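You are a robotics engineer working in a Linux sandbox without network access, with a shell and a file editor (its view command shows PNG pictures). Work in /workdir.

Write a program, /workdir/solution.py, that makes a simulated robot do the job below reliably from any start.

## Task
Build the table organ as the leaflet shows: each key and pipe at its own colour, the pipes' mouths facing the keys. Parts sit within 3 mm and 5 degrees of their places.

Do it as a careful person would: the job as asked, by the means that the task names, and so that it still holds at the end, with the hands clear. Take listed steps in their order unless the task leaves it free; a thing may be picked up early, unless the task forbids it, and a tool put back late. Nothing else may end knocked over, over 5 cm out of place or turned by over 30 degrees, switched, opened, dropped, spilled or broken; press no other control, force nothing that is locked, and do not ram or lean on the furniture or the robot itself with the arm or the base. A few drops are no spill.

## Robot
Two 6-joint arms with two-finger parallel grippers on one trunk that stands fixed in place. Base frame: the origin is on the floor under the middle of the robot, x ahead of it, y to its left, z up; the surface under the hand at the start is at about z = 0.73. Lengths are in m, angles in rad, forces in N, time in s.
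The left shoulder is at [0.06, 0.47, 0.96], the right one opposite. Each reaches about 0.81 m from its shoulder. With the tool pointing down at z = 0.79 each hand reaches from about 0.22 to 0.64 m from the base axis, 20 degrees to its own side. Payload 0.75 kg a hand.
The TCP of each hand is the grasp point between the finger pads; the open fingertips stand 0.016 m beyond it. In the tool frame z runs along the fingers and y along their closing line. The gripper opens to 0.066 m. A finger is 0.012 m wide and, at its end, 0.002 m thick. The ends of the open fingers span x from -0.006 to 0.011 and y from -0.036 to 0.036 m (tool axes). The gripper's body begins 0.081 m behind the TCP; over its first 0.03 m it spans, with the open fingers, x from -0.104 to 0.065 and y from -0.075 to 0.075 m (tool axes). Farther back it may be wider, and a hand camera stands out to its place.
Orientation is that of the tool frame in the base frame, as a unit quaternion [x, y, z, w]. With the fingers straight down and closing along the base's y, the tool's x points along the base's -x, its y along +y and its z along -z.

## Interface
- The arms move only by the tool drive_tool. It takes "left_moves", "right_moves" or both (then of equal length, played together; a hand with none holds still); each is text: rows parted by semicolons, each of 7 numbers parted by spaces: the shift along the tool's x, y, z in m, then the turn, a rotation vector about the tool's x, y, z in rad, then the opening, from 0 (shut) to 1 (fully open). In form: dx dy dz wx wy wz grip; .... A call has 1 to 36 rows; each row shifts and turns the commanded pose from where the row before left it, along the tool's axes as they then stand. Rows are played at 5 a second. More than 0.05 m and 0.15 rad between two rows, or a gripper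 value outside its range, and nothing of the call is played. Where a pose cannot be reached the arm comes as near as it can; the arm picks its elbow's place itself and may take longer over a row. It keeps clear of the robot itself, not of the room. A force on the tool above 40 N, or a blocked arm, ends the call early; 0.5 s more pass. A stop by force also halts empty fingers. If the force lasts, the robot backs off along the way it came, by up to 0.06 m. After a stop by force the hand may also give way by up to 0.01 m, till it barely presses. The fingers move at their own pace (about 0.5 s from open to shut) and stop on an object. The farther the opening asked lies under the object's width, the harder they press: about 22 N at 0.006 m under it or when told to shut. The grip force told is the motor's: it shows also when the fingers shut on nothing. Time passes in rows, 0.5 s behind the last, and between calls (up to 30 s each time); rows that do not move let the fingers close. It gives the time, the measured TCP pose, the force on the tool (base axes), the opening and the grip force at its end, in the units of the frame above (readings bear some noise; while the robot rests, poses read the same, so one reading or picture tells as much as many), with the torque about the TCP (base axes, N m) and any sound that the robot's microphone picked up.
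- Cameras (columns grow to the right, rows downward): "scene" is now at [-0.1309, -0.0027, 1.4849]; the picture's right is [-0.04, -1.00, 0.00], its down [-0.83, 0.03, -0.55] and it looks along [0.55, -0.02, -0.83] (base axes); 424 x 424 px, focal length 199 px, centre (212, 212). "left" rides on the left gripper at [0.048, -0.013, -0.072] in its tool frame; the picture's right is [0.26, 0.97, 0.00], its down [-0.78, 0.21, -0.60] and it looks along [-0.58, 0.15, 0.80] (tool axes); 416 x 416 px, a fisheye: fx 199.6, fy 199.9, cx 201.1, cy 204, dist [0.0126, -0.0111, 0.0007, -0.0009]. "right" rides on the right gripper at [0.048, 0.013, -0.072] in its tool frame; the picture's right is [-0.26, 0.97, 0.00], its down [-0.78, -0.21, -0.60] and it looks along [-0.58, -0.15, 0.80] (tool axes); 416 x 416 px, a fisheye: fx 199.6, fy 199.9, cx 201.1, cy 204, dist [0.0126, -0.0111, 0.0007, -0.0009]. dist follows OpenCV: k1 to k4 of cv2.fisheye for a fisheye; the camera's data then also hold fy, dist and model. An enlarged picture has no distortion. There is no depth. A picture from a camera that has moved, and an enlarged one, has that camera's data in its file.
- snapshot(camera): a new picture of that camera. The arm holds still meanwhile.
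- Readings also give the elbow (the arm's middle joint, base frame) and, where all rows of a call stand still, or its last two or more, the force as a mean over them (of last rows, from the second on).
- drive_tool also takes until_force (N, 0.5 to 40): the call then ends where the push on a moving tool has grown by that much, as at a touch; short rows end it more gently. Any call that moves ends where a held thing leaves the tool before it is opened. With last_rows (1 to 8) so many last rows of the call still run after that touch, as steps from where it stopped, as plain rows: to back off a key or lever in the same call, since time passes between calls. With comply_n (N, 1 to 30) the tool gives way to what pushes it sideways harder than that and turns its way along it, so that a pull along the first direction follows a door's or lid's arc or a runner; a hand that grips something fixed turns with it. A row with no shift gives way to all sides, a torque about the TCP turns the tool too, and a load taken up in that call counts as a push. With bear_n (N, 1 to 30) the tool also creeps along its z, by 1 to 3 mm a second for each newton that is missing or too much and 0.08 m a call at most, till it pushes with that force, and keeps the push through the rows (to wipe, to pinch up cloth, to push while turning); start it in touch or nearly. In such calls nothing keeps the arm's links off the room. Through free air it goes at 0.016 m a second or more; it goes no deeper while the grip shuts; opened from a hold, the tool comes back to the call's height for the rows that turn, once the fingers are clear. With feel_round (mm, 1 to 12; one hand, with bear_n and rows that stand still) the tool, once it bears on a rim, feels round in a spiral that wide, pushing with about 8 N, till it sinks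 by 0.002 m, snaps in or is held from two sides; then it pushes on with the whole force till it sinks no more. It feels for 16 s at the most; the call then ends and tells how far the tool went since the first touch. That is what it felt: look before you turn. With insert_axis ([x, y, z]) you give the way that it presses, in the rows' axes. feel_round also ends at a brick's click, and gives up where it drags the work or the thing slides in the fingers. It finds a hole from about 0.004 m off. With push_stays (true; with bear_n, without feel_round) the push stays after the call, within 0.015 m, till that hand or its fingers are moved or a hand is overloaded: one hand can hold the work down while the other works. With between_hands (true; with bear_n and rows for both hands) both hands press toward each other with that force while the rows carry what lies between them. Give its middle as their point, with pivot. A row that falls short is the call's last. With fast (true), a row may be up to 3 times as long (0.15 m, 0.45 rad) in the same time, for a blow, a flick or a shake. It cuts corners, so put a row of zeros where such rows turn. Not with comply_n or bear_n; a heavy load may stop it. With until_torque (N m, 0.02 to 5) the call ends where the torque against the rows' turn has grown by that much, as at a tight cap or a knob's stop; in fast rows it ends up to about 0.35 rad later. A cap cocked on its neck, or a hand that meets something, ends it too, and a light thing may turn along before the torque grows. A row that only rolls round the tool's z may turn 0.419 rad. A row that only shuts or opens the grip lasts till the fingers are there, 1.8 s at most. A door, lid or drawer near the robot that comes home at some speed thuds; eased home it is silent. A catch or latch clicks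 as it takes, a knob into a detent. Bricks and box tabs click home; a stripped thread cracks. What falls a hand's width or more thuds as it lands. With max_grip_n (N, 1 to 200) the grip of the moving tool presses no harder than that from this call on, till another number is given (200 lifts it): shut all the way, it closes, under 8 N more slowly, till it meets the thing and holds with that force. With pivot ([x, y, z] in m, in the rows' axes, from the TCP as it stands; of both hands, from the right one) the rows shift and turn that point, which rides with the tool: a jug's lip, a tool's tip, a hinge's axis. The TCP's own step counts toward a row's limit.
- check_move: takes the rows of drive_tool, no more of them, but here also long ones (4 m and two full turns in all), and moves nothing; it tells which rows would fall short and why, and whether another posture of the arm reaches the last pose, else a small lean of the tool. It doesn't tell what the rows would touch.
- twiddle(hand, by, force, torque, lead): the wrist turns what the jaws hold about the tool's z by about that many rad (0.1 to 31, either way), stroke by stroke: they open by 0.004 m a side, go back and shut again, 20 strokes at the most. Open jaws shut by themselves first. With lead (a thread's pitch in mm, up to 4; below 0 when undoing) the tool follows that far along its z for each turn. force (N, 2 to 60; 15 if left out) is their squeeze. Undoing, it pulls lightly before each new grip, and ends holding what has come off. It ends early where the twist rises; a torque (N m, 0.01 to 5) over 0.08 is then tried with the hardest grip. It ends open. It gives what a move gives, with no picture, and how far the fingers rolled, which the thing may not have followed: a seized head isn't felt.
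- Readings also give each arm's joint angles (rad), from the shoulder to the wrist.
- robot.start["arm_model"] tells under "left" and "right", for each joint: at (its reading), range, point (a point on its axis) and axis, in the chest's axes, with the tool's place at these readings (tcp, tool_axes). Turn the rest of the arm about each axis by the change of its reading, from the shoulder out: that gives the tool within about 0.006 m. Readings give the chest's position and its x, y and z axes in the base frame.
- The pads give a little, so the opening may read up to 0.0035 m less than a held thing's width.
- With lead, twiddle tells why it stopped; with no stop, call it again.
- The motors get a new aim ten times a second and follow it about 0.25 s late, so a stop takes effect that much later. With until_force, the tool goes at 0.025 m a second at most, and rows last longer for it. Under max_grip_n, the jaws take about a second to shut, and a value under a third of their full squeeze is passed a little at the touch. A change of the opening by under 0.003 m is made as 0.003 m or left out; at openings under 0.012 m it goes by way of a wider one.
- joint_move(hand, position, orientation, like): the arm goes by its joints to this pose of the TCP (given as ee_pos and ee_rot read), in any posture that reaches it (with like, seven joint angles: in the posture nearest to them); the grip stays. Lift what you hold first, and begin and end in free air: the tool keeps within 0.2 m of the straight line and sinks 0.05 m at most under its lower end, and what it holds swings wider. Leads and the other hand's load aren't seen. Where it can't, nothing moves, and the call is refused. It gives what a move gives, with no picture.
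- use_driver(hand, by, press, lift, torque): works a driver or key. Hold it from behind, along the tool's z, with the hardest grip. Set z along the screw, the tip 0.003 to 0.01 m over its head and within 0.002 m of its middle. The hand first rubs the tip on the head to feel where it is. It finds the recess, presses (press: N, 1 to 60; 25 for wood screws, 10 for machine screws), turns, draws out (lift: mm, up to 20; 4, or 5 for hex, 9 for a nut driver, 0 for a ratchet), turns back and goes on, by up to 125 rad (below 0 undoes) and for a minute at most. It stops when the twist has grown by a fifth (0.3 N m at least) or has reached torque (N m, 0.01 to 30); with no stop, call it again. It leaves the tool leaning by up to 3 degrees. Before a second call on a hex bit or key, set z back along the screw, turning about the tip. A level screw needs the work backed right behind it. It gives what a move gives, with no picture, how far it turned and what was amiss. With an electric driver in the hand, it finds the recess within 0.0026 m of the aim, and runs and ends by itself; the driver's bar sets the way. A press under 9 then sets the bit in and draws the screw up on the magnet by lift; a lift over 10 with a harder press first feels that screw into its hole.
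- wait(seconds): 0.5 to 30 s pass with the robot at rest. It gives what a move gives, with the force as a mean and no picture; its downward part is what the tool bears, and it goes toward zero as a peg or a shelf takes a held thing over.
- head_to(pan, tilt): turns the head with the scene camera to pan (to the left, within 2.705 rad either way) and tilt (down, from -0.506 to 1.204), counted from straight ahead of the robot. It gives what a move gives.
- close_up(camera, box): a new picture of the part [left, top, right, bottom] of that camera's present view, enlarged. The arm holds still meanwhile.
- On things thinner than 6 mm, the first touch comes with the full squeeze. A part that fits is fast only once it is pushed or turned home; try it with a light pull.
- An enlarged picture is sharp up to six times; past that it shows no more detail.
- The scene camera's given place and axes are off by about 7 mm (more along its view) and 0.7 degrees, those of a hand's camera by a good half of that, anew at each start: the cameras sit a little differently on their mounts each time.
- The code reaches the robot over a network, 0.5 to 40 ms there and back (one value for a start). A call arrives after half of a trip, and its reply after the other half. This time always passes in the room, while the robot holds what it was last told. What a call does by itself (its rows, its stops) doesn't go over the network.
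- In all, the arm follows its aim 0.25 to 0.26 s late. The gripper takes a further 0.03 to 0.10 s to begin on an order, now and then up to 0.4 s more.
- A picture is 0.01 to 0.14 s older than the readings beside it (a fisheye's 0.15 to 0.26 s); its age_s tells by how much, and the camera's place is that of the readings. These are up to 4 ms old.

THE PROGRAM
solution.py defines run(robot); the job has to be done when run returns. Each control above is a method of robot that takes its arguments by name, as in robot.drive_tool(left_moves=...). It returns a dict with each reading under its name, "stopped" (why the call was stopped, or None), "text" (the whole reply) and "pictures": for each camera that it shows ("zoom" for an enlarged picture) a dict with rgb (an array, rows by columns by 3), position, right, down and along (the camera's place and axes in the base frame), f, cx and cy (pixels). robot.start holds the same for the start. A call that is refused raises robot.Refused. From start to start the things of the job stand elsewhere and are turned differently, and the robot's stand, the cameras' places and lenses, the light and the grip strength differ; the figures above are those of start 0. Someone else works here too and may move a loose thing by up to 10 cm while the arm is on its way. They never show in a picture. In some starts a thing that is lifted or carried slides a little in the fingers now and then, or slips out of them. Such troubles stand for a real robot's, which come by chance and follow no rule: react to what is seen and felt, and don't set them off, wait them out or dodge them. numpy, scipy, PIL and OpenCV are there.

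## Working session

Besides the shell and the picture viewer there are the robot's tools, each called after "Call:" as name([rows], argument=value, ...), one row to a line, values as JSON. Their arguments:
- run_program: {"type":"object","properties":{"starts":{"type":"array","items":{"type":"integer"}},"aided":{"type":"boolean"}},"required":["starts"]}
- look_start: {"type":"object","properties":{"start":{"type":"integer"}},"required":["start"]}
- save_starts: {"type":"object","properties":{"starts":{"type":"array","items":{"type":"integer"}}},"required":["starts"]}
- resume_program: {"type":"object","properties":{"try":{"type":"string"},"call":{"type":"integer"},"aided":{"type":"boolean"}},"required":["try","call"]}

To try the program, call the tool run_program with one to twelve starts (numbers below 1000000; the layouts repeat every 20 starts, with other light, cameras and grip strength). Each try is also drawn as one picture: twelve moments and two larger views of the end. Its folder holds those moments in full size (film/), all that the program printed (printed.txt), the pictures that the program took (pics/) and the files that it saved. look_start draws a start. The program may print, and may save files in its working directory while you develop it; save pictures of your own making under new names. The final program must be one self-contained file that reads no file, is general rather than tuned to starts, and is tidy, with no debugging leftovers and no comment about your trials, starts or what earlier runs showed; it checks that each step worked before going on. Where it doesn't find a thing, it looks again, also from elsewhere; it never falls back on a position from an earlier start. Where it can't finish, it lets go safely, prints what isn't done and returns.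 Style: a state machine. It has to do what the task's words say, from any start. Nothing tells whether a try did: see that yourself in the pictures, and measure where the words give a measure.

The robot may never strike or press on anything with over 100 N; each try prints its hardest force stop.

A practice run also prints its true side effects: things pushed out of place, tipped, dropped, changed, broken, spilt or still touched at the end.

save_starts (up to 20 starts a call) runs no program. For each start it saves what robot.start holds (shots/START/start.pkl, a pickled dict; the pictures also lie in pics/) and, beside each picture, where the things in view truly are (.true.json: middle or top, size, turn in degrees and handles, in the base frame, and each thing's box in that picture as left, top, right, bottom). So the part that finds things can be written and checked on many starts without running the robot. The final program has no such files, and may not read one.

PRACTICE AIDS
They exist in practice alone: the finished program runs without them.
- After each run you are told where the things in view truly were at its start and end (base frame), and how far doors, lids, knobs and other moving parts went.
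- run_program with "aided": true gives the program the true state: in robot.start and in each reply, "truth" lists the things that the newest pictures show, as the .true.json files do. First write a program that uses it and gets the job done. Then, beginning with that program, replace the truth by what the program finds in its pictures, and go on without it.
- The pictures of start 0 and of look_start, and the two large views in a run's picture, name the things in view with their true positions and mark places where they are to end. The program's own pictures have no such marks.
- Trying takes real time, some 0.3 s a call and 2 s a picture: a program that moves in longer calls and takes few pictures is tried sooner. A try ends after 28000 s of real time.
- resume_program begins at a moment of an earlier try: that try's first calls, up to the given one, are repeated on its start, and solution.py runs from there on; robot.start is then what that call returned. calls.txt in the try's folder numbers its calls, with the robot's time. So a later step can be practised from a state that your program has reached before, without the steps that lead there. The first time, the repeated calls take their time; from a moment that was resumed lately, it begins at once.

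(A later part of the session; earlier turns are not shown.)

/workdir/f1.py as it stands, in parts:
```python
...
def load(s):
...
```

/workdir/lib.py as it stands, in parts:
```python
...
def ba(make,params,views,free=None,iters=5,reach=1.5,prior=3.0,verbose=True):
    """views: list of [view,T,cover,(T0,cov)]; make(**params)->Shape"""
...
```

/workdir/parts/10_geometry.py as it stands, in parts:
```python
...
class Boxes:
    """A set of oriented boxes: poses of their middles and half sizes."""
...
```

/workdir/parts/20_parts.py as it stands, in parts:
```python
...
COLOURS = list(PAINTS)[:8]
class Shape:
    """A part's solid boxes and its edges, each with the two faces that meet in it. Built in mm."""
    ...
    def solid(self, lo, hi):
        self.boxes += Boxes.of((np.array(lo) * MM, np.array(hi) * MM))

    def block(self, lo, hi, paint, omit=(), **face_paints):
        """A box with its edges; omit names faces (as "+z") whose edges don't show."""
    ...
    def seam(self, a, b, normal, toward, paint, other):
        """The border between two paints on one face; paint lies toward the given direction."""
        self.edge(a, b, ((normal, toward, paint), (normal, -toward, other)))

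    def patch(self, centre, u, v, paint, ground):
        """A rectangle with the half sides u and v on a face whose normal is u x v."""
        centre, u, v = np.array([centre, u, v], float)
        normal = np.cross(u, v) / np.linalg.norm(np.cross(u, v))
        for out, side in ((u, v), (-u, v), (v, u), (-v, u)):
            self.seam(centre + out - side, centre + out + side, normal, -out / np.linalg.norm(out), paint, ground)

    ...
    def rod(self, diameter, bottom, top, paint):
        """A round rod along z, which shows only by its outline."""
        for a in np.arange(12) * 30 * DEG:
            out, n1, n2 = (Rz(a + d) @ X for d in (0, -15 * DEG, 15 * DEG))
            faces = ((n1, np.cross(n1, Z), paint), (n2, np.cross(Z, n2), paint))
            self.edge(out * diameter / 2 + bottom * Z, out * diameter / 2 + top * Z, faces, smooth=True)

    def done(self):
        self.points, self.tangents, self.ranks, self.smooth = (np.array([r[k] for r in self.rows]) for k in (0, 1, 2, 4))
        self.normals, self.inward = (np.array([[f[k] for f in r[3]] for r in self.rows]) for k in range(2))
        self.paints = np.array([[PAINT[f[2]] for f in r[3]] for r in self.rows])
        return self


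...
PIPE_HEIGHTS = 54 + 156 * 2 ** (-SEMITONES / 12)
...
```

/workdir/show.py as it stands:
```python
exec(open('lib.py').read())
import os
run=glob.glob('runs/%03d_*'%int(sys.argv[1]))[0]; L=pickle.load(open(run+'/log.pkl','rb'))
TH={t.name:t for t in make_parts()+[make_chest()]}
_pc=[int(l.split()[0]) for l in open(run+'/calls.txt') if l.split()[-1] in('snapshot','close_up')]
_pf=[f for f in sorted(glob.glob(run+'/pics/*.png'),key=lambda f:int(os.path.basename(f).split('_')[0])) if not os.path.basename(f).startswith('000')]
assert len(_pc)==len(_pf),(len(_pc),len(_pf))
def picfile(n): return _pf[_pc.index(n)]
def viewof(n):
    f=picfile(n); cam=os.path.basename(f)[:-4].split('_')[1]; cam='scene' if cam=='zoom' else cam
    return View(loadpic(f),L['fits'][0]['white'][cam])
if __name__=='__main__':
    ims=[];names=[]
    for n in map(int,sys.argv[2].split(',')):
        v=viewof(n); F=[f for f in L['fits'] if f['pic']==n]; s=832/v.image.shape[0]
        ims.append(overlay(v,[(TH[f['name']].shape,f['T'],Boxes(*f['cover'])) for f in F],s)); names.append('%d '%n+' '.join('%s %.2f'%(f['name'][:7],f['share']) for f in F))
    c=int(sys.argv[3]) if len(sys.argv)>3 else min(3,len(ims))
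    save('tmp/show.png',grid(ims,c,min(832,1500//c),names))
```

```bash
cd /workdir && cat runs/017_start5/full.txt | cut -c1-200
```

```text
survey [15] missing []
calibrated [53] [array([-8., -6., -2., 11., -6., -5.]), array([ -6.,   3.,  -5.,   9., -18.,  13.])] [array([-3.3, -2.1, -3.5,  2.1, -0.6,  5.4]), array([ 0.1, -1. , -3.2, -4.2,  2.1,  1.7])] [  2.8  
survey [56] missing []
[59 61s] pipe rack: right tip[-36.   0.  31.] z[ 0.7  0.  -0.7] x[0.7 0.  0.7] q[0.7 0.6 2.1 1.7 0.5 0.8] gap16 cost0.44
  closed [73] w31.2 off [ 0.4 -0.   0.3 -0.   0.1  0. ]
  next [76] right tip[-36.   0.  31.] z[ 0.7  0.  -0.7] x[0.7 0.  0.7] q[0.4 0.9 1.1 0.8 1.  1.6] gap6 cost0.29
   82 [ 3.7 -0.3 32.1] [ 3.7  1.8 28.7] rot [ 0.7  0.6 -0.4] 0.99 0.87 0.99 0.99 true [ 4.  1. 31.]
   87 [ 0.7  0.1 17.6] [ 0.7  0.6 17.3] rot [-0.3  0.1 -0.1] 0.99 0.91 0.98 0.98 true [ 1.  0. 18.]
   91 [ 0.4 -0.1 -0.2] [ 0.4 -0.1 -0.3] rot [0.5 0.  0. ] 0.97 0.96 0.98 0.98 true [ 1.  0. -0.]
   onchest 95 pipe rack [-0.5  0.4 -0.1  0.  -0.  -0. ] 1.00/398 1.00/397 
[98 99s] red pipe: left tip[  0.   0. 151.] z[ 0.   0.6 -0.8] x[-0.  -0.8 -0.6] q[ 0.7  0.2  2.  -0.7  0.6  1.3] gap16 cost0.28
  closed [115] w24.8 off [-0.2  0.   0.2  0.   0.2 -0. ]
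  next [118] left tip[  0.  -0. 151.] z[-0.   0.6 -0.8] x[-0.  -0.8 -0.6] q[ 0.8  0.7  0.9 -0.5  1.1  1. ] gap6 cost0.78
   126 [ 4.4 -2.3 62. ] [ 3.5 -1.9 61.9] rot [-0.9 -1.7 -1.5] 0.97 0.75 1.00 0.90 true [ 1.  1. 60.]
   131 [-3.8 -0.8 50.2] [-3.6 -0.7 50.2] rot [-0.1  0.3  0.3] 0.97 0.79 0.97 0.86 true [-3.  2. 48.]
   136 [-0.2  0.3 45.4] [-0.2  0.4 45.4] rot [-0.2 -0.1 -0.1] 0.97 0.77 0.97 0.86 true [ 0.  3. 43.]
   140 [ 0.3  4.4 10.4] [ 0.   4.2 10.4] rot [ 0.3 -0.4  0.1] 0.99 0.76 0.51 0.76 true [ 0.  4. 10.]
Setback: the red pipe doesn't go in.
  next [141] left tip[  0.  -0. 151.] z[-0.   0.6 -0.8] x[ 0.  -0.8 -0.6] q[ 0.8  0.7  1.  -0.5  1.1  1. ] gap6 cost0.71
   145 [ 2.5 -8.5 59.7] [ 2.1 -7.5 59.7] rot [-1.9 -0.7 -2.2] 0.97 0.76 0.93 0.90 true [ 1. -3. 57.]
   150 [-2.   1.3 51.6] [-1.9  1.2 51.6] rot [0.2 0.2 0.4] 0.97 0.79 0.99 0.86 true [-2.  4. 49.]
   155 [-0.9  0.4 46.3] [-0.9  0.4 46.3] rot [ 0.  -0.   0.1] 0.96 0.78 0.97 0.86 true [-1.  4. 43.]
   159 [ 0.1 -5.2  9.7] [ 0.2 -4.7  9.7] rot [-1.1  0.2  0.6] 0.99 0.70 0.96 0.52 true [-1.  5. 10.]
Setback: the red pipe doesn't go in.
  next [160] left tip[  0.  -0. 151.] z[ 0.   0.6 -0.8] x[ 0.  -0.8 -0.6] q[ 0.8  0.7  1.  -0.6  1.   1. ] gap6 cost0.60
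   164 [ 2.9 -9.8 59.3] [ 2.5 -8.6 59.3] rot [-2.4 -0.7 -2.2] 0.97 0.69 0.98 0.90 true [ 2. -3. 57.]
   169 [-2.9 -0.8 45.4] [-2.7 -0.7 45.3] rot [-0.2  0.4  0.5] 0.97 0.74 0.98 0.85 true [-3.  4. 41.]
   174 [ 0.6  0.4 45.4] [ 0.4  0.4 45.4] rot [ 0.  -0.3 -0. ] 0.96 0.77 0.98 0.84 true [ 0.  4. 41.]
   178 [-0.1  2.2 43.4] [-0.6  4.6 43.3] rot [-4.6 -1.1 -0.2] 0.96 0.83 0.93 0.85 true [-2. 15. 40.]
Setback: the red pipe doesn't go in.
survey [196] missing []
[199 197s] orange pipe: left tip[  0.   0. 135.] z[ 0.8  0.  -0.6] x[0.6 0.  0.8] q[-0.1  0.6  1.5  0.8  1.5  0.9] gap16 cost0.41
  closed [213] w24.0 off [ 0.5 -0.  -1.1 -0.  -0.  -0. ]
  next [216] left tip[ -1.   0. 136.] z[ 0.8  0.  -0.6] x[ 0.6 -0.   0.8] q[0.5 0.8 0.9 0.9 1.1 1.7] gap6 cost0.68
   223 [-0.8  7.  65.4] [-1.6  6.3 65.4] rot [ 1.3 -1.4 -0.1] 0.97 0.88 0.85 0.80 true [-3.  5. 65.]
   228 [ 1.1 -2.5 47.4] [ 1.  -2.3 47.4] rot [-0.4 -0.2 -0.4] 0.97 0.89 0.90 0.74 true [ 1. -2. 47.]
   233 [-0.3  0.3 45.4] [-0.2  0.2 45.4] rot [0.2 0.2 0.2] 0.97 0.85 0.85 0.76 true [ 0.  0. 45.]
   237 [-0.6  1.1  0.4] [-0.9  1.   0.3] rot [ 0.1 -0.5  0.4] 0.97 0.86 0.84 0.71 true [-1.  1.  1.]
   onchest 241 orange pipe [ 0.   0.1 -1.3 -1.2  0.5 -0.2] 0.81/124 0.79/123 
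[244 237s] yellow pipe: left tip[  0.   0. 163.] z[ 0.   1.  -0.2] x[-0.   0.2  1. ] q[ 1.   0.5  2.1 -2.   1.2 -0.5] gap16 cost0.72
  closed [261] w23.2 off [ 0.4 -0.   0.5 -0.  -0.  -0. ]
  next [264] left tip[  0.   0. 164.] z[-0.   1.  -0.2] x[0.  0.2 1. ] q[ 1.   0.9  1.1 -1.6  1.  -1.2] gap6 cost0.99
   270 [-2.6  0.1 60.3] [-2.7  0.3 60.3] rot [-0.5 -0.3  0.4] 0.98 0.81 0.21 0.00 true [-13.   1.  47.]
   275 [ 0.7 -0.1 52.5] [ 0.7 -0.2 52.5] rot [ 0.2  0.  -0.1] 0.99 0.83 0.77 0.00 true [-8. -1. 40.]
   279 [ 0.7 -0.1 52.7] [ 0.8 -0.2 52.7] rot [ 0.2  0.2 -0.2] 0.99 0.84 0.54 0.00 true [-8.  0. 40.]
   284 [ 1.2 -0.4 52.9] [ 1.1 -0.4 52.9] rot [-0.  -0.3 -0. ] 0.99 0.83 1.00 0.00 true [-9.  0. 40.]
   289 [ 2.  -0.8 53. ] [ 1.9 -0.8 53. ] rot [ 0.1 -0.2 -0.4] 0.99 0.84 1.00 0.00 true [-9.  0. 40.]
   294 [ 2.  -0.2 53.1] [ 1.8 -0.1 53.1] rot [-0.3 -0.3 -0.2] 0.98 0.84 1.00 0.00 true [-9.  1. 40.]
   299 [ 2.8 -0.9 53.3] [ 2.5 -0.8 53.3] rot [-0.2 -0.6 -0.1] 0.99 0.83 0.94 0.00 true [-9.  1. 40.]
   304 [ 2.4  0.1 52.6] [ 2.   0.2 52.6] rot [-0.2 -0.7 -0.2] 0.98 0.81 1.00 0.75 true [-9.  1. 40.]
   309 [-7.2 -5.7 45.7] [-7.2 -5.5 45.7] rot [-0.5 -0.   0.7] 0.99 0.80 1.00 0.92 true [-9.  1. 40.]
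   314 [-5.5 -5.4 45.6] [-4.8 -4.  45.6] rot [-2.8  1.4 -0.2] 0.98 0.79 0.94 0.81 true [-5.  5. 40.]
Setback: the yellow pipe can't be lined up.
  next [318] left tip[  0.   0. 165.] z[-0.  1. -0.] x[-0.  0.  1.] q[ 1.   0.9  1.1 -1.8  1.1 -1. ] gap6 cost0.99
   323 [-10.2 -20.4  45.5] [-10.6 -17.6  45.3] rot [-5.5 -0.7  1.2] 0.99 0.74 0.87 0.79 true [-13.  -6.  40.]
   328 [ -6.1 -19.   46. ] [ -5.6 -15.4  45.8] rot [-6.9  1.   0.7] 0.99 0.79 1.00 0.80 true [-7. -2. 39.]
   333 [ -1.2 -17.2  46.5] [ -1.5 -14.   46.4] rot [-6.3 -0.6  0.6] 0.99 0.75 0.00 0.80 true [-5.  0. 40.]
   338 [-2.8 -0.6 46. ] [-2.6 -0.2 46. ] rot [-0.7  0.4 -0.6] 0.98 0.59 0.00 0.73 true [-3. -1. 40.]
   343 [ -4.3 -17.1  46.3] [ -3.8 -13.9  46.2] rot [-6.   1.1  0.7] 0.98 0.73 0.00 0.80 true [-3. -1. 40.]
   348 [-4.4  2.7 46.4] [-4.2  2.9 46.4] rot [-0.4  0.4  0.1] 0.98 0.63 0.00 0.65 true [-4.  0. 40.]
   353 [  1.4 -12.4  24.3] [  1.4 -10.5  24.3] rot [-3.7 -0.  -0.5] 0.97 0.66 0.00 0.68 true [  1. -10.  17.]
   358 [  1.5 -12.1  32.4] [ 1.6 -9.8 32.3] rot [-4.4  0.2 -0.3] 0.97 0.66 0.00 0.79 true [ 1. -7. 28.]
   363 [ 1.4 -6.8 41.2] [ 1.3 -6.3 41.2] rot [-1.1 -0.1  0.1] 0.97 0.68 0.00 0.71 true [ 1. -8. 34.]
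   368 [ 1.  -1.2 46.7] [ 0.9 -1.2 46.7] rot [-0.1 -0.1 -0. ] 0.97 0.67 0.00 0.67 true [ 1. -4. 40.]
Setback: the left arm can't reach there.
  next [369] left tip[ -1.  -2. 167.] z[0.  0.9 0.5] x[ 0.  -0.5  0.9] q[0.9 0.6 1.5 1.4 0.7 1.3] gap14 cost0.59 | right tip[  0.   0. 158.] z[ 0.  0. -1.] x[-1.  0.  0.] q[ 0.7  0.1  2.2 -1.5 -0.6 -0
  REFUSED 385 joint_move it found no way there; nothing moved
Setback: a move of the right arm was refused: it found no way there; nothing moved.
survey [409] missing []
[412 382s] green pipe: left tip[  0.   0. 156.] z[ 1.   0.  -0.2] x[0.2 0.  1. ] q[-0.1  0.5  2.1  1.6  1.3  0.5] gap16 cost1.06
  closed [427] w22.4 off [-0.6 -0.  -0.4 -0.   0.2 -0. ]
  next [430] left tip[ -0.   0. 156.] z[ 1.   0.  -0.2] x[0.2 0.  1. ] q[0.5 1.  0.9 1.6 1.  1.3] gap6 cost0.97
   437 [-7.2 14.1 66.5] [-8.2 13.3 66.4] rot [ 1.4 -1.9  0.9] 0.98 0.78 0.00 0.85 true [-10.  14.  65.]
   442 [-2.7  1.4 46.9] [-2.6  1.4 46.9] rot [0.  0.3 0. ] 0.97 0.76 0.00 0.89 true [-2.  3. 45.]
   447 [ 0.8 -0.2 46.1] [ 0.7 -0.3 46.1] rot [ 0.2 -0.2  0.1] 0.98 0.74 0.00 0.89 true [ 1.  2. 44.]
   451 [-0.6 -1.6  2.8] [-0.6 -1.1  2.8] rot [-0.8 -0.   0.4] 0.97 0.58 0.00 0.82 true [-0.  2.  1.]
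   onchest 455 green pipe None 0.82/106 0.68/13 BAD
Setback: the left arm finds no free way.
survey [464] missing []
[467 432s] green pipe: right tip[  0.   0. 113.] z[-0.8  0.  -0.6] x[-0.6  0.   0.8] q[0.5 0.8 1.  0.9 1.  1.7] gap16 cost0.43
  closed [483] w22.4 off [ 0.2 -0.  -0.2 -0.  -0.2  0. ]
  next [486] right tip[ -0.  -0. 113.] z[-0.8  0.  -0.6] x[-0.6 -0.   0.8] q[0.5 0.9 0.9 0.9 1.  1.7] gap6 cost0.43
   490 [-0.1 -0.2 64. ] [-0.3 -0.3 64. ] rot [ 0.  -0.4  0.1] 0.98 0.85 0.94 0.84 true [ 0. -2. 65.]
   494 [-0.6 -0.9 47.1] [-0.6 -0.8 47.1] rot [-0.2  0.2  0.2] 0.97 0.89 0.95 0.88 true [-0. -2. 48.]
   498 [0.3 0.3 0.2] [0.4 0.3 0.2] rot [-0.   0.2 -0.1] 0.97 0.90 0.92 0.82 true [1. 0. 1.]
   onchest 502 green pipe [ 0.2 -0.1 -1.1  0.1 -0.   0.3] 0.78/111 0.77/106 
[505 466s] teal pipe: left tip[  0.   0. 141.] z[ 0.6  0.  -0.8] x[0.8 0.  0.6] q[0.1 0.3 2.  0.7 1.1 1.1] gap16 cost0.17
  closed [525] w21.6 off [-0.6 -0.   0.5 -0.  -0.1 -0. ]
  next [528] left tip[  0.   1. 140.] z[ 0.6  0.  -0.8] x[0.8 0.  0.6] q[0.7 0.1 2.  1.1 0.7 1.5] gap14 cost0.53 | right tip[  0.   0. 100.] z[-0.8  0.  -0.6] x[-0.6  0.   0.8] q[1.  0.5 1.4 0.5 0.7 2
  closed [551] w21.6 off [ 0.3 -0.  -0.1  0.  -0.2  0. ]
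  next [560] right tip[ -0.  -0. 101.] z[-0.8 -0.  -0.6] x[-0.6 -0.   0.8] q[0.4 0.8 1.1 0.9 1.  1.6] gap6 cost0.30
   567 [-0.3 -1.6 58.7] [-0.6 -1.6 58.7] rot [-0.  -0.7 -0. ] 0.97 0.84 0.95 0.82 true [-1. -3. 59.]
   571 [ 3.4  2.2 48.6] [ 3.1  2.1 48.6] rot [ 0.1 -0.7 -0.1] 0.98 0.84 0.94 0.74 true [ 3.  1. 49.]
   576 [ 1.2  0.4 44.6] [ 1.2  0.3 44.6] rot [ 0.2 -0.1 -0.3] 0.98 0.85 0.96 0.73 true [ 2. -1. 45.]
   581 [ 0.6 -0.4 42.1] [ 0.7 -0.4 42.1] rot [-0.1  0.1 -0.1] 0.97 0.83 0.99 0.73 true [ 1. -1. 43.]
   585 [ 0.2 -0.3 -1.2] [ 0.3 -0.  -1.2] rot [-0.5  0.2 -0.1] 0.98 0.85 0.95 0.65 true [ 1.  0. -0.]
   onchest 589 teal pipe [ 0.1  0.  -1.2  0.1 -0.1 -0.1] 0.86/119 0.87/117 
[592 549s] blue pipe: right tip[  0.   0. 111.] z[-0.8  0.  -0.6] x[-0.6  0.   0.8] q[0.9 1.1 0.6 0.8 0.8 2. ] gap16 cost1.47
  closed [607] w20.8 off [ 1.1  0.   0.5  0.  -0.1  0. ]
  next [610] right tip[ -1.   0. 111.] z[-0.8 -0.  -0.6] x[-0.6  0.   0.8] q[0.4 0.8 1.2 0.9 1.1 1.5] gap6 cost0.43
   617 [-2.7 -1.6 61.8] [-2.7 -1.4 61.8] rot [-0.4  0.1 -0.1] 0.98 0.88 0.99 0.92 
   621 [ 0.9 -0.7 50.1] [ 0.9 -0.6 50.1] rot [-0.2  0.  -0.2] 0.97 0.87 0.97 0.88 
   626 [ 0.5  0.1 44.4] [ 0.5  0.1 44.4] rot [ 0.   0.  -0.1] 0.97 0.86 0.98 0.88 
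   630 [-0.2  1.  -0.5] [-0.1  1.  -0.5] rot [ 0.1  0.2 -0.2] 0.98 0.94 0.96 0.84 
   onchest 634 blue pipe [ 0.1 -0.3 -0.9 -0.3 -0.   1.3] 0.92/98 0.92/98 
[637 587s] purple pipe: left tip[  0.   0. 120.] z[ 0.6  0.  -0.8] x[-0.8  0.  -0.6] q[ 0.   0.4  1.9  0.6  1.2 -2.3] gap16 cost0.17
  closed [661] w20.0 off [ 0.6  0.  -1.6  0.  -0.8 -0. ]
  next [664] left tip[ -2.  -0. 121.] z[ 0.6 -0.  -0.8] x[-0.8 -0.  -0.6] q[ 1.3  0.1  2.3 -2.1  0.7  1.8] gap14 cost0.52 | right tip[ 0.  0. 79.] z[-0.8  0.  -0.6] x[-0.6  0.   0.8] q[1.  0.4 1.5 0.2
  closed [687] w20.0 off [ 0.5  0.  -0.5  0.  -0.   0. ]
  next [697] right tip[ 0. -0. 79.] z[-0.8 -0.  -0.6] x[-0.6  0.   0.8] q[0.3 0.8 1.3 1.  1.  1.4] gap6 cost0.24
   705 [-1.9  0.2 61.5] [-1.9 -0.  61.5] rot [ 0.4 -0.1 -0.2] 0.98 0.89 0.93 0.87 
   709 [ 0.5  1.9 50.8] [ 0.4  1.7 50.8] rot [ 0.5 -0.3 -0.2] 0.98 0.93 0.99 0.88 
   713 [-0.2  0.3 44.2] [-0.1  0.2 44.2] rot [0.1 0.2 0. ] 0.98 0.94 0.99 0.88 
   717 [ 0.3  0.4 -0.3] [ 0.5  0.4 -0.3] rot [-0.1  0.4 -0.2] 0.98 0.88 0.97 0.85 
   onchest 721 purple pipe [-0.1 -0.2 -0.6  0.2 -0.3 -0.7] 0.89/110 0.90/111 
[724 668s] pink pipe: left tip[  0.   0. 114.] z[ 0.3  0.  -0.9] x[0.9 0.  0.3] q[0.4 0.3 2.  0.5 0.8 1.6] gap16 cost0.09
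  closed [748] w19.2 off [-0.4 -0.  -0.  -0.   0.2 -0. ]
  next [751] left tip[  0.   1. 113.] z[ 0.4 -0.  -0.9] x[0.9 0.  0.4] q[ 1.   0.6  1.1 -0.1  0.8  2.7] gap14 cost0.62 | right tip[ 0.  0. 74.] z[-0.8  0.  -0.6] x[-0.6  0.   0.8] q[0.6 0.4 1.7 1.  0.
  closed [771] w19.2 off [ 0.3  0.   0.5  0.  -0.2  0. ]
  next [780] right tip[-1. -0. 74.] z[-0.8  0.  -0.6] x[-0.6  0.   0.8] q[0.3 0.7 1.3 1.  1.1 1.3] gap6 cost0.31
   787 [-0.6 -0.1 61.9] [-0.8 -0.2 61.9] rot [ 0.1 -0.3  0.1] 0.98 0.83 0.99 0.88 
   791 [ 1.7  1.1 50.7] [ 1.5  0.9 50.6] rot [ 0.4 -0.4  0.3] 0.98 0.83 0.96 0.90 
   796 [ 0.6  0.7 45.1] [ 0.7  0.7 45.1] rot [ 0.1  0.1 -0.1] 0.98 0.85 0.94 0.88 
   800 [0.7 0.7 0.6] [0.8 0.3 0.6] rot [0.8 0.1 0. ] 0.99 0.84 0.98 0.89 
   onchest 804 pink pipe [ 0.1 -0.2 -0.4  0.2 -0.3 -0.8] 0.88/112 0.87/110 
   onchest 810 pipe rack [-0.4  0.2 -0.3  0.2  0.   0. ] 0.97/172 0.97/173 
   onchest 810 orange pipe [-0.1  0.   0.1 -0.   0.1 -0.3] 0.71/100 0.74/104 
   onchest 810 green pipe [ 0.1 -0.  -0.  -0.1  0.1  0.7] 0.84/107 0.83/106 
   onchest 810 teal pipe [0.1 0.1 0.1 0.1 0.1 0.6] 0.78/90 0.77/87 
   onchest 810 blue pipe [-0.1  0.1  0.  -0.1  0.  -0.1] 0.80/60 0.80/61 
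   onchest 810 purple pipe [ 0.1 -0.   0.   0.   0.1 -0. ] 0.88/64 0.88/64 
   onchest 810 pink pipe [ 0.2  0.1  0.1 -0.1  0.4 -1.7] 0.84/81 0.89/71 
Not in place: red key, orange key, yellow key, green key, teal key, blue key, purple key, pink key, key rail, red pipe, yellow pipe.
real 828s cpu 83s
```

View /workdir/runs/017_start5/film.png

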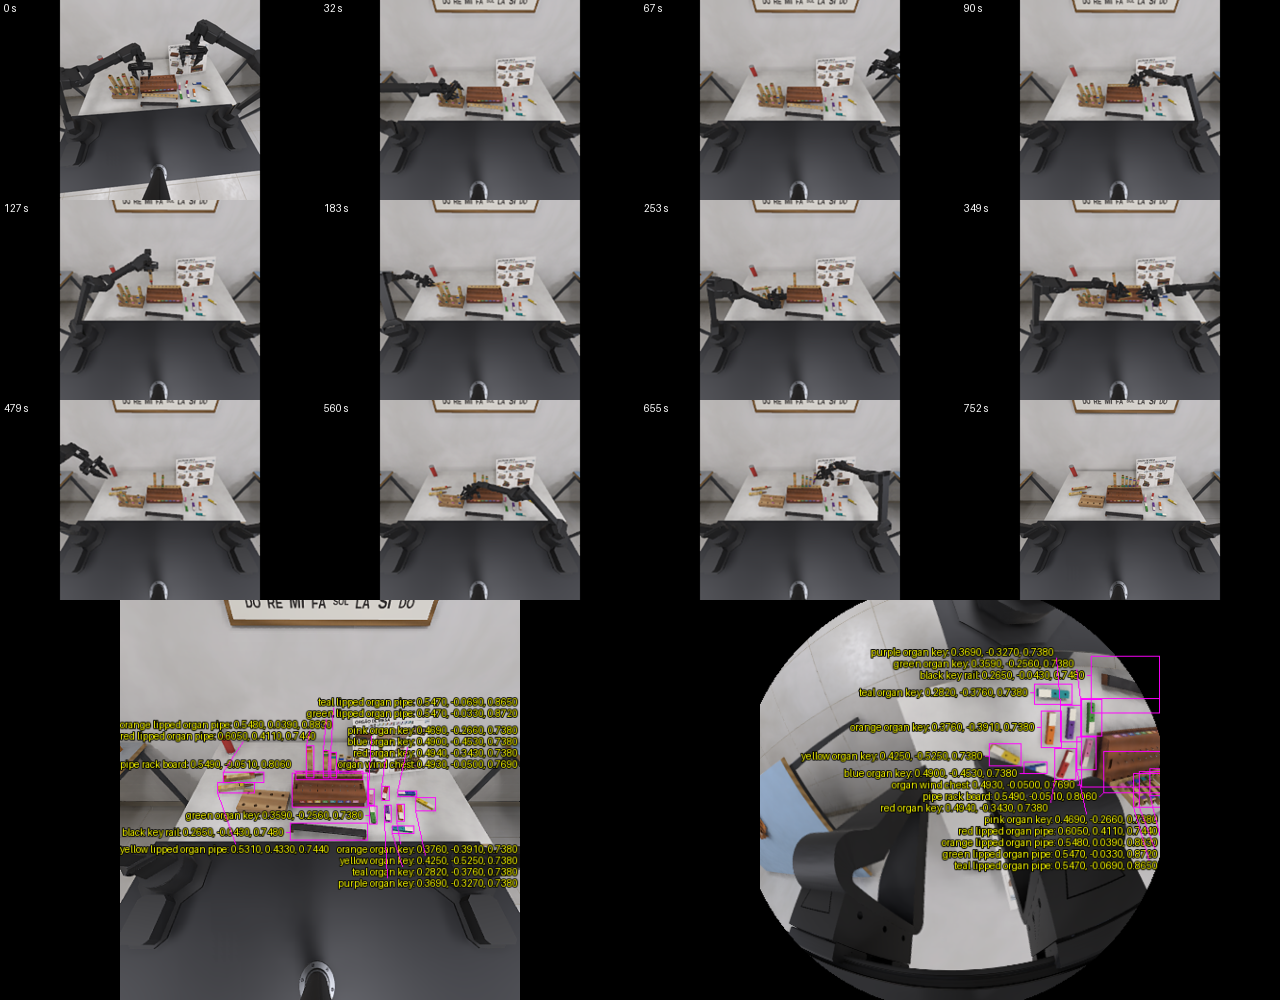

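```bash
cd /workdir && python show.py 17 261,264,270,269,447,455 3 2>&1 | tail -1; sed -n 250,272p runs/017_start5/calls.txt | awk '{printf "%s:%s ",$1,$4}'
```

```text
ValueError: 261 is not in list
250:drive_tool 251:wait 252:snapshot 253:joint_move 254:joint_move 255:wait 256:snapshot 257:joint_move 258:joint_move 259:wait 260:snapshot 261:drive_tool 262:drive_tool 263:wait 264:snapshot 265:joint_move 266:joint_move 267:joint_move 268:wait 269:close_up 270:snapshot 271:joint_move 272:joint_move 
```

```bash
cd /workdir && python show.py 17 264,270,269,447,446,455 3
```

```text
(no output)
```

View /workdir/tmp/show.png

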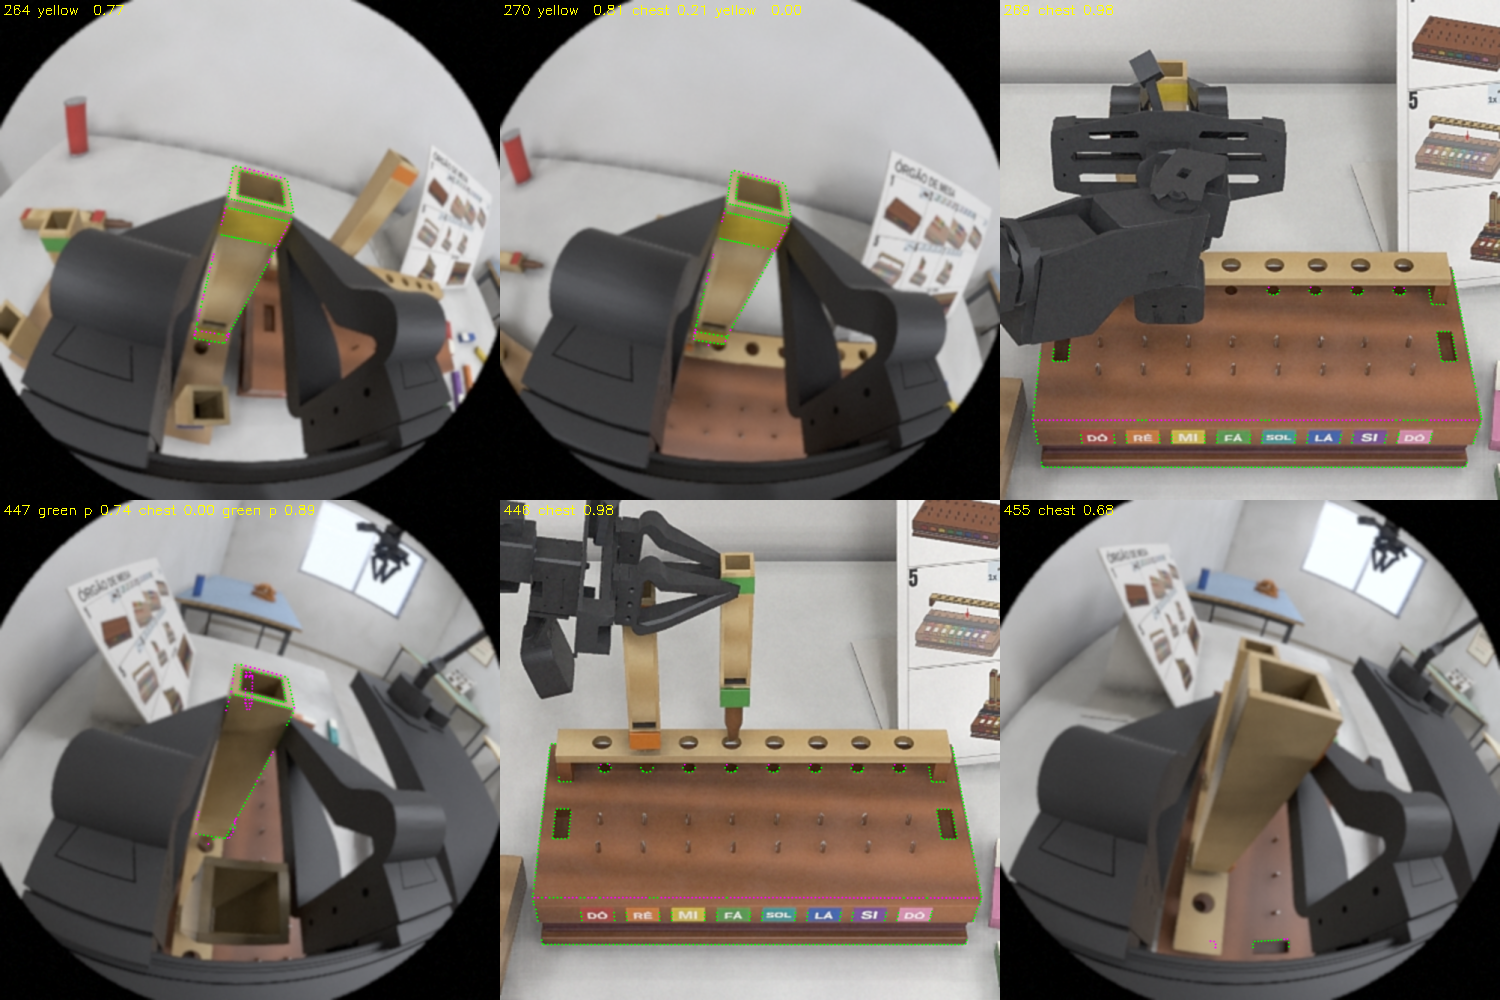

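```bash
cd /workdir && cat > tmp/a.py <<'E'
import sys; sys.argv=['x','17']
exec(open('show.py').read().split("if __name__")[0])
import itertools
def make_for(i):
    def make(w=25.6-0.8*i,dpt=0.0,h=PIPE_HEIGHTS[i],z0=46,c0=47,c1=65,ct=3,cs=0.3,wall=3,b0=18,b1=4,d1=14.8,d2=10):
        s,a,b=Shape(),w/2,(w+dpt)/2; colour=COLOURS[i]
        s.block((-a,-b,z0),(a,b,h),"pine")
        s.block((-a+cs,-b-ct,c0),(a-cs,-b,c1),colour,omit=("+y",))
        s.patch((0,0,h),(a-wall)*X,(b-wall)*Y,"bore","pine")
        for z,toward in ((h-b0,Z),(h-b1,-Z)): s.seam((-a,-b,z),(a,-b,z),-Y,toward,colour,"pine")
        s.rod(d1,18,46,"teak"); s.rod(d2,1.5,10.5,"teak")
        s.solid((-3.4,-3.4,0),(3.4,3.4,18)); s.solid((-5,-5,18),(5,5,46))
        return s.done()
    return make
for i in range(8):
    name=COLOURS[i]+' pipe'; V=[]; seen=set()
    for f in L['fits']:
        if f['name']==name and f['share']>0.72 and f['found']>90 and f['pic'] not in seen:
            v=viewof(f['pic'])
            if v.dist is None: continue
            seen.add(f['pic']); V.append([v,f['T'],Boxes(*f['cover'])])
    V=V[::max(1,len(V)//9)]
    print(name,len(V),end=' ')
    ba(make_for(i),dict(w=25.6-0.8*i,dpt=0.,z0=46.,c0=47.,c1=65.,ct=3.,cs=.3,wall=3.,b0=18.,b1=4.),V,free=['dpt','z0','c0','c1','ct','cs','wall','b0','b1'],iters=3)
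E
python tmp/a.py
```

```text
red pipe 13 dpt=0.18(0.81) z0=46.01(3.00) c0=48.50(0.81) c1=67.27(0.67) ct=2.88(0.33) cs=0.18(0.11) wall=2.83(0.24) b0=17.46(0.05) b1=3.77(0.03) rms 0.192 n 2361
orange pipe 9 dpt=0.17(0.04) z0=43.36(1.64) c0=47.56(2.13) c1=64.45(2.27) ct=3.48(0.47) cs=-0.35(0.62) wall=3.07(0.01) b0=18.00(3.00) b1=4.00(3.00) rms 0.252 n 1348
yellow pipe 9 dpt=0.02(0.15) z0=46.00(3.00) c0=45.01(1.39) c1=64.79(1.15) ct=2.17(0.51) cs=-0.03(0.18) wall=3.16(0.04) b0=17.90(0.06) b1=3.97(0.03) rms 0.232 n 1429
green pipe 15 dpt=0.20(0.04) z0=41.90(0.85) c0=47.00(3.00) c1=64.52(2.58) ct=3.54(0.57) cs=0.14(1.06) wall=2.98(0.01) b0=18.00(3.00) b1=4.00(3.00) rms 0.261 n 1939
teal pipe 13 dpt=0.14(0.04) z0=45.29(0.85) c0=47.08(2.10) c1=65.05(2.76) ct=3.59(0.48) cs=0.38(0.59) wall=2.96(0.01) b0=18.00(3.00) b1=4.00(3.00) rms 0.220 n 1813
blue pipe 8 dpt=0.03(0.04) z0=47.39(1.38) c0=47.00(3.00) c1=65.10(2.97) ct=3.46(1.05) cs=0.30(3.00) wall=2.91(0.02) b0=18.00(3.00) b1=4.00(3.00) rms 0.205 n 1090
purple pipe 10 dpt=0.15(0.04) z0=44.04(0.67) c0=45.50(1.01) c1=63.84(0.61) ct=3.09(0.21) cs=0.32(0.23) wall=2.94(0.02) b0=18.00(3.00) b1=4.00(3.00) rms 0.257 n 1289
pink pipe 12 dpt=0.11(0.04) z0=45.25(0.74) c0=46.40(1.50) c1=64.70(1.26) ct=3.02(0.27) cs=0.01(0.33) wall=2.94(0.01) b0=18.00(3.00) b1=4.00(3.00) rms 0.243 n 1468
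```

```bash
cd /workdir && python - <<'E'
import json,glob
t=json.load(open(glob.glob('shots/5/pics/*scene*.true.json')[0] if glob.glob('shots/5/pics/*scene*.true.json') else glob.glob('shots/5/**/*.true.json',recursive=True)[0]))
t=t if isinstance(t,list) else t.get('things',t)
for x in t:
    print({k:v for k,v in x.items() if k!='box'})
E
```

```text
{'name': 'organ wind chest', 'centre': [0.493, -0.05, 0.769], 'size': [0.35, 0.17, 0.078], 'yaw': -90.0, 'tilt': 0, 'foot_top_z': [0.73, 0.808]}
{'name': 'black key rail', 'centre': [0.265, -0.043, 0.748], 'size': [0.328, 0.032, 0.037], 'yaw': -96.0, 'tilt': 0, 'foot_top_z': [0.73, 0.767]}
{'name': 'pipe rack board', 'centre': [0.352, -0.054, 0.75], 'size': [0.328, 0.032, 0.04], 'yaw': -98.0, 'tilt': 0, 'foot_top_z': [0.73, 0.77]}
{'name': 'red organ key', 'centre': [0.494, -0.343, 0.738], 'size': [0.02, 0.088, 0.016], 'yaw': -112.0, 'tilt': 0, 'foot_top_z': [0.73, 0.746]}
{'name': 'orange organ key', 'centre': [0.376, -0.391, 0.738], 'size': [0.02, 0.088, 0.016], 'yaw': -99.0, 'tilt': 0, 'foot_top_z': [0.73, 0.746]}
{'name': 'yellow organ key', 'centre': [0.425, -0.525, 0.738], 'size': [0.02, 0.088, 0.016], 'yaw': -41.0, 'tilt': 0, 'foot_top_z': [0.73, 0.746]}
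{'name': 'green organ key', 'centre': [0.359, -0.256, 0.738], 'size': [0.02, 0.088, 0.016], 'yaw': 88.0, 'tilt': 0, 'foot_top_z': [0.73, 0.746]}
{'name': 'teal organ key', 'centre': [0.282, -0.376, 0.738], 'size': [0.02, 0.088, 0.016], 'yaw': -8.0, 'tilt': 0, 'foot_top_z': [0.73, 0.746]}
{'name': 'blue organ key', 'centre': [0.49, -0.453, 0.738], 'size': [0.02, 0.088, 0.016], 'yaw': 179.0, 'tilt': 0, 'foot_top_z': [0.73, 0.746]}
{'name': 'purple organ key', 'centre': [0.369, -0.327, 0.738], 'size': [0.02, 0.088, 0.016], 'yaw': -97.0, 'tilt': 0, 'foot_top_z': [0.73, 0.746]}
{'name': 'pink organ key', 'centre': [0.469, -0.266, 0.738], 'size': [0.02, 0.088, 0.016], 'yaw': 78.0, 'tilt': 0, 'foot_top_z': [0.73, 0.746]}
{'name': 'red lipped organ pipe', 'centre': [0.455, 0.23, 0.841], 'size': [0.026, 0.029, 0.21], 'yaw': -88.0, 'tilt': 0, 'foot_top_z': [0.736, 0.946]}
{'name': 'orange lipped organ pipe', 'centre': [0.467, 0.346, 0.833], 'size': [0.025, 0.028, 0.193], 'yaw': -110.0, 'tilt': 0, 'foot_top_z': [0.736, 0.929]}
{'name': 'yellow lipped organ pipe', 'centre': [0.449, 0.172, 0.825], 'size': [0.024, 0.027, 0.178], 'yaw': -91.0, 'tilt': 0, 'foot_top_z': [0.736, 0.914]}
{'name': 'green lipped organ pipe', 'centre': [0.461, 0.287, 0.821], 'size': [0.024, 0.027, 0.171], 'yaw': -76.0, 'tilt': 0, 'foot_top_z': [0.736, 0.907]}
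{'name': 'teal lipped organ pipe', 'centre': [0.389, 0.295, 0.815], 'size': [0.023, 0.026, 0.158], 'yaw': -102.0, 'tilt': 0, 'foot_top_z': [0.736, 0.894]}
```

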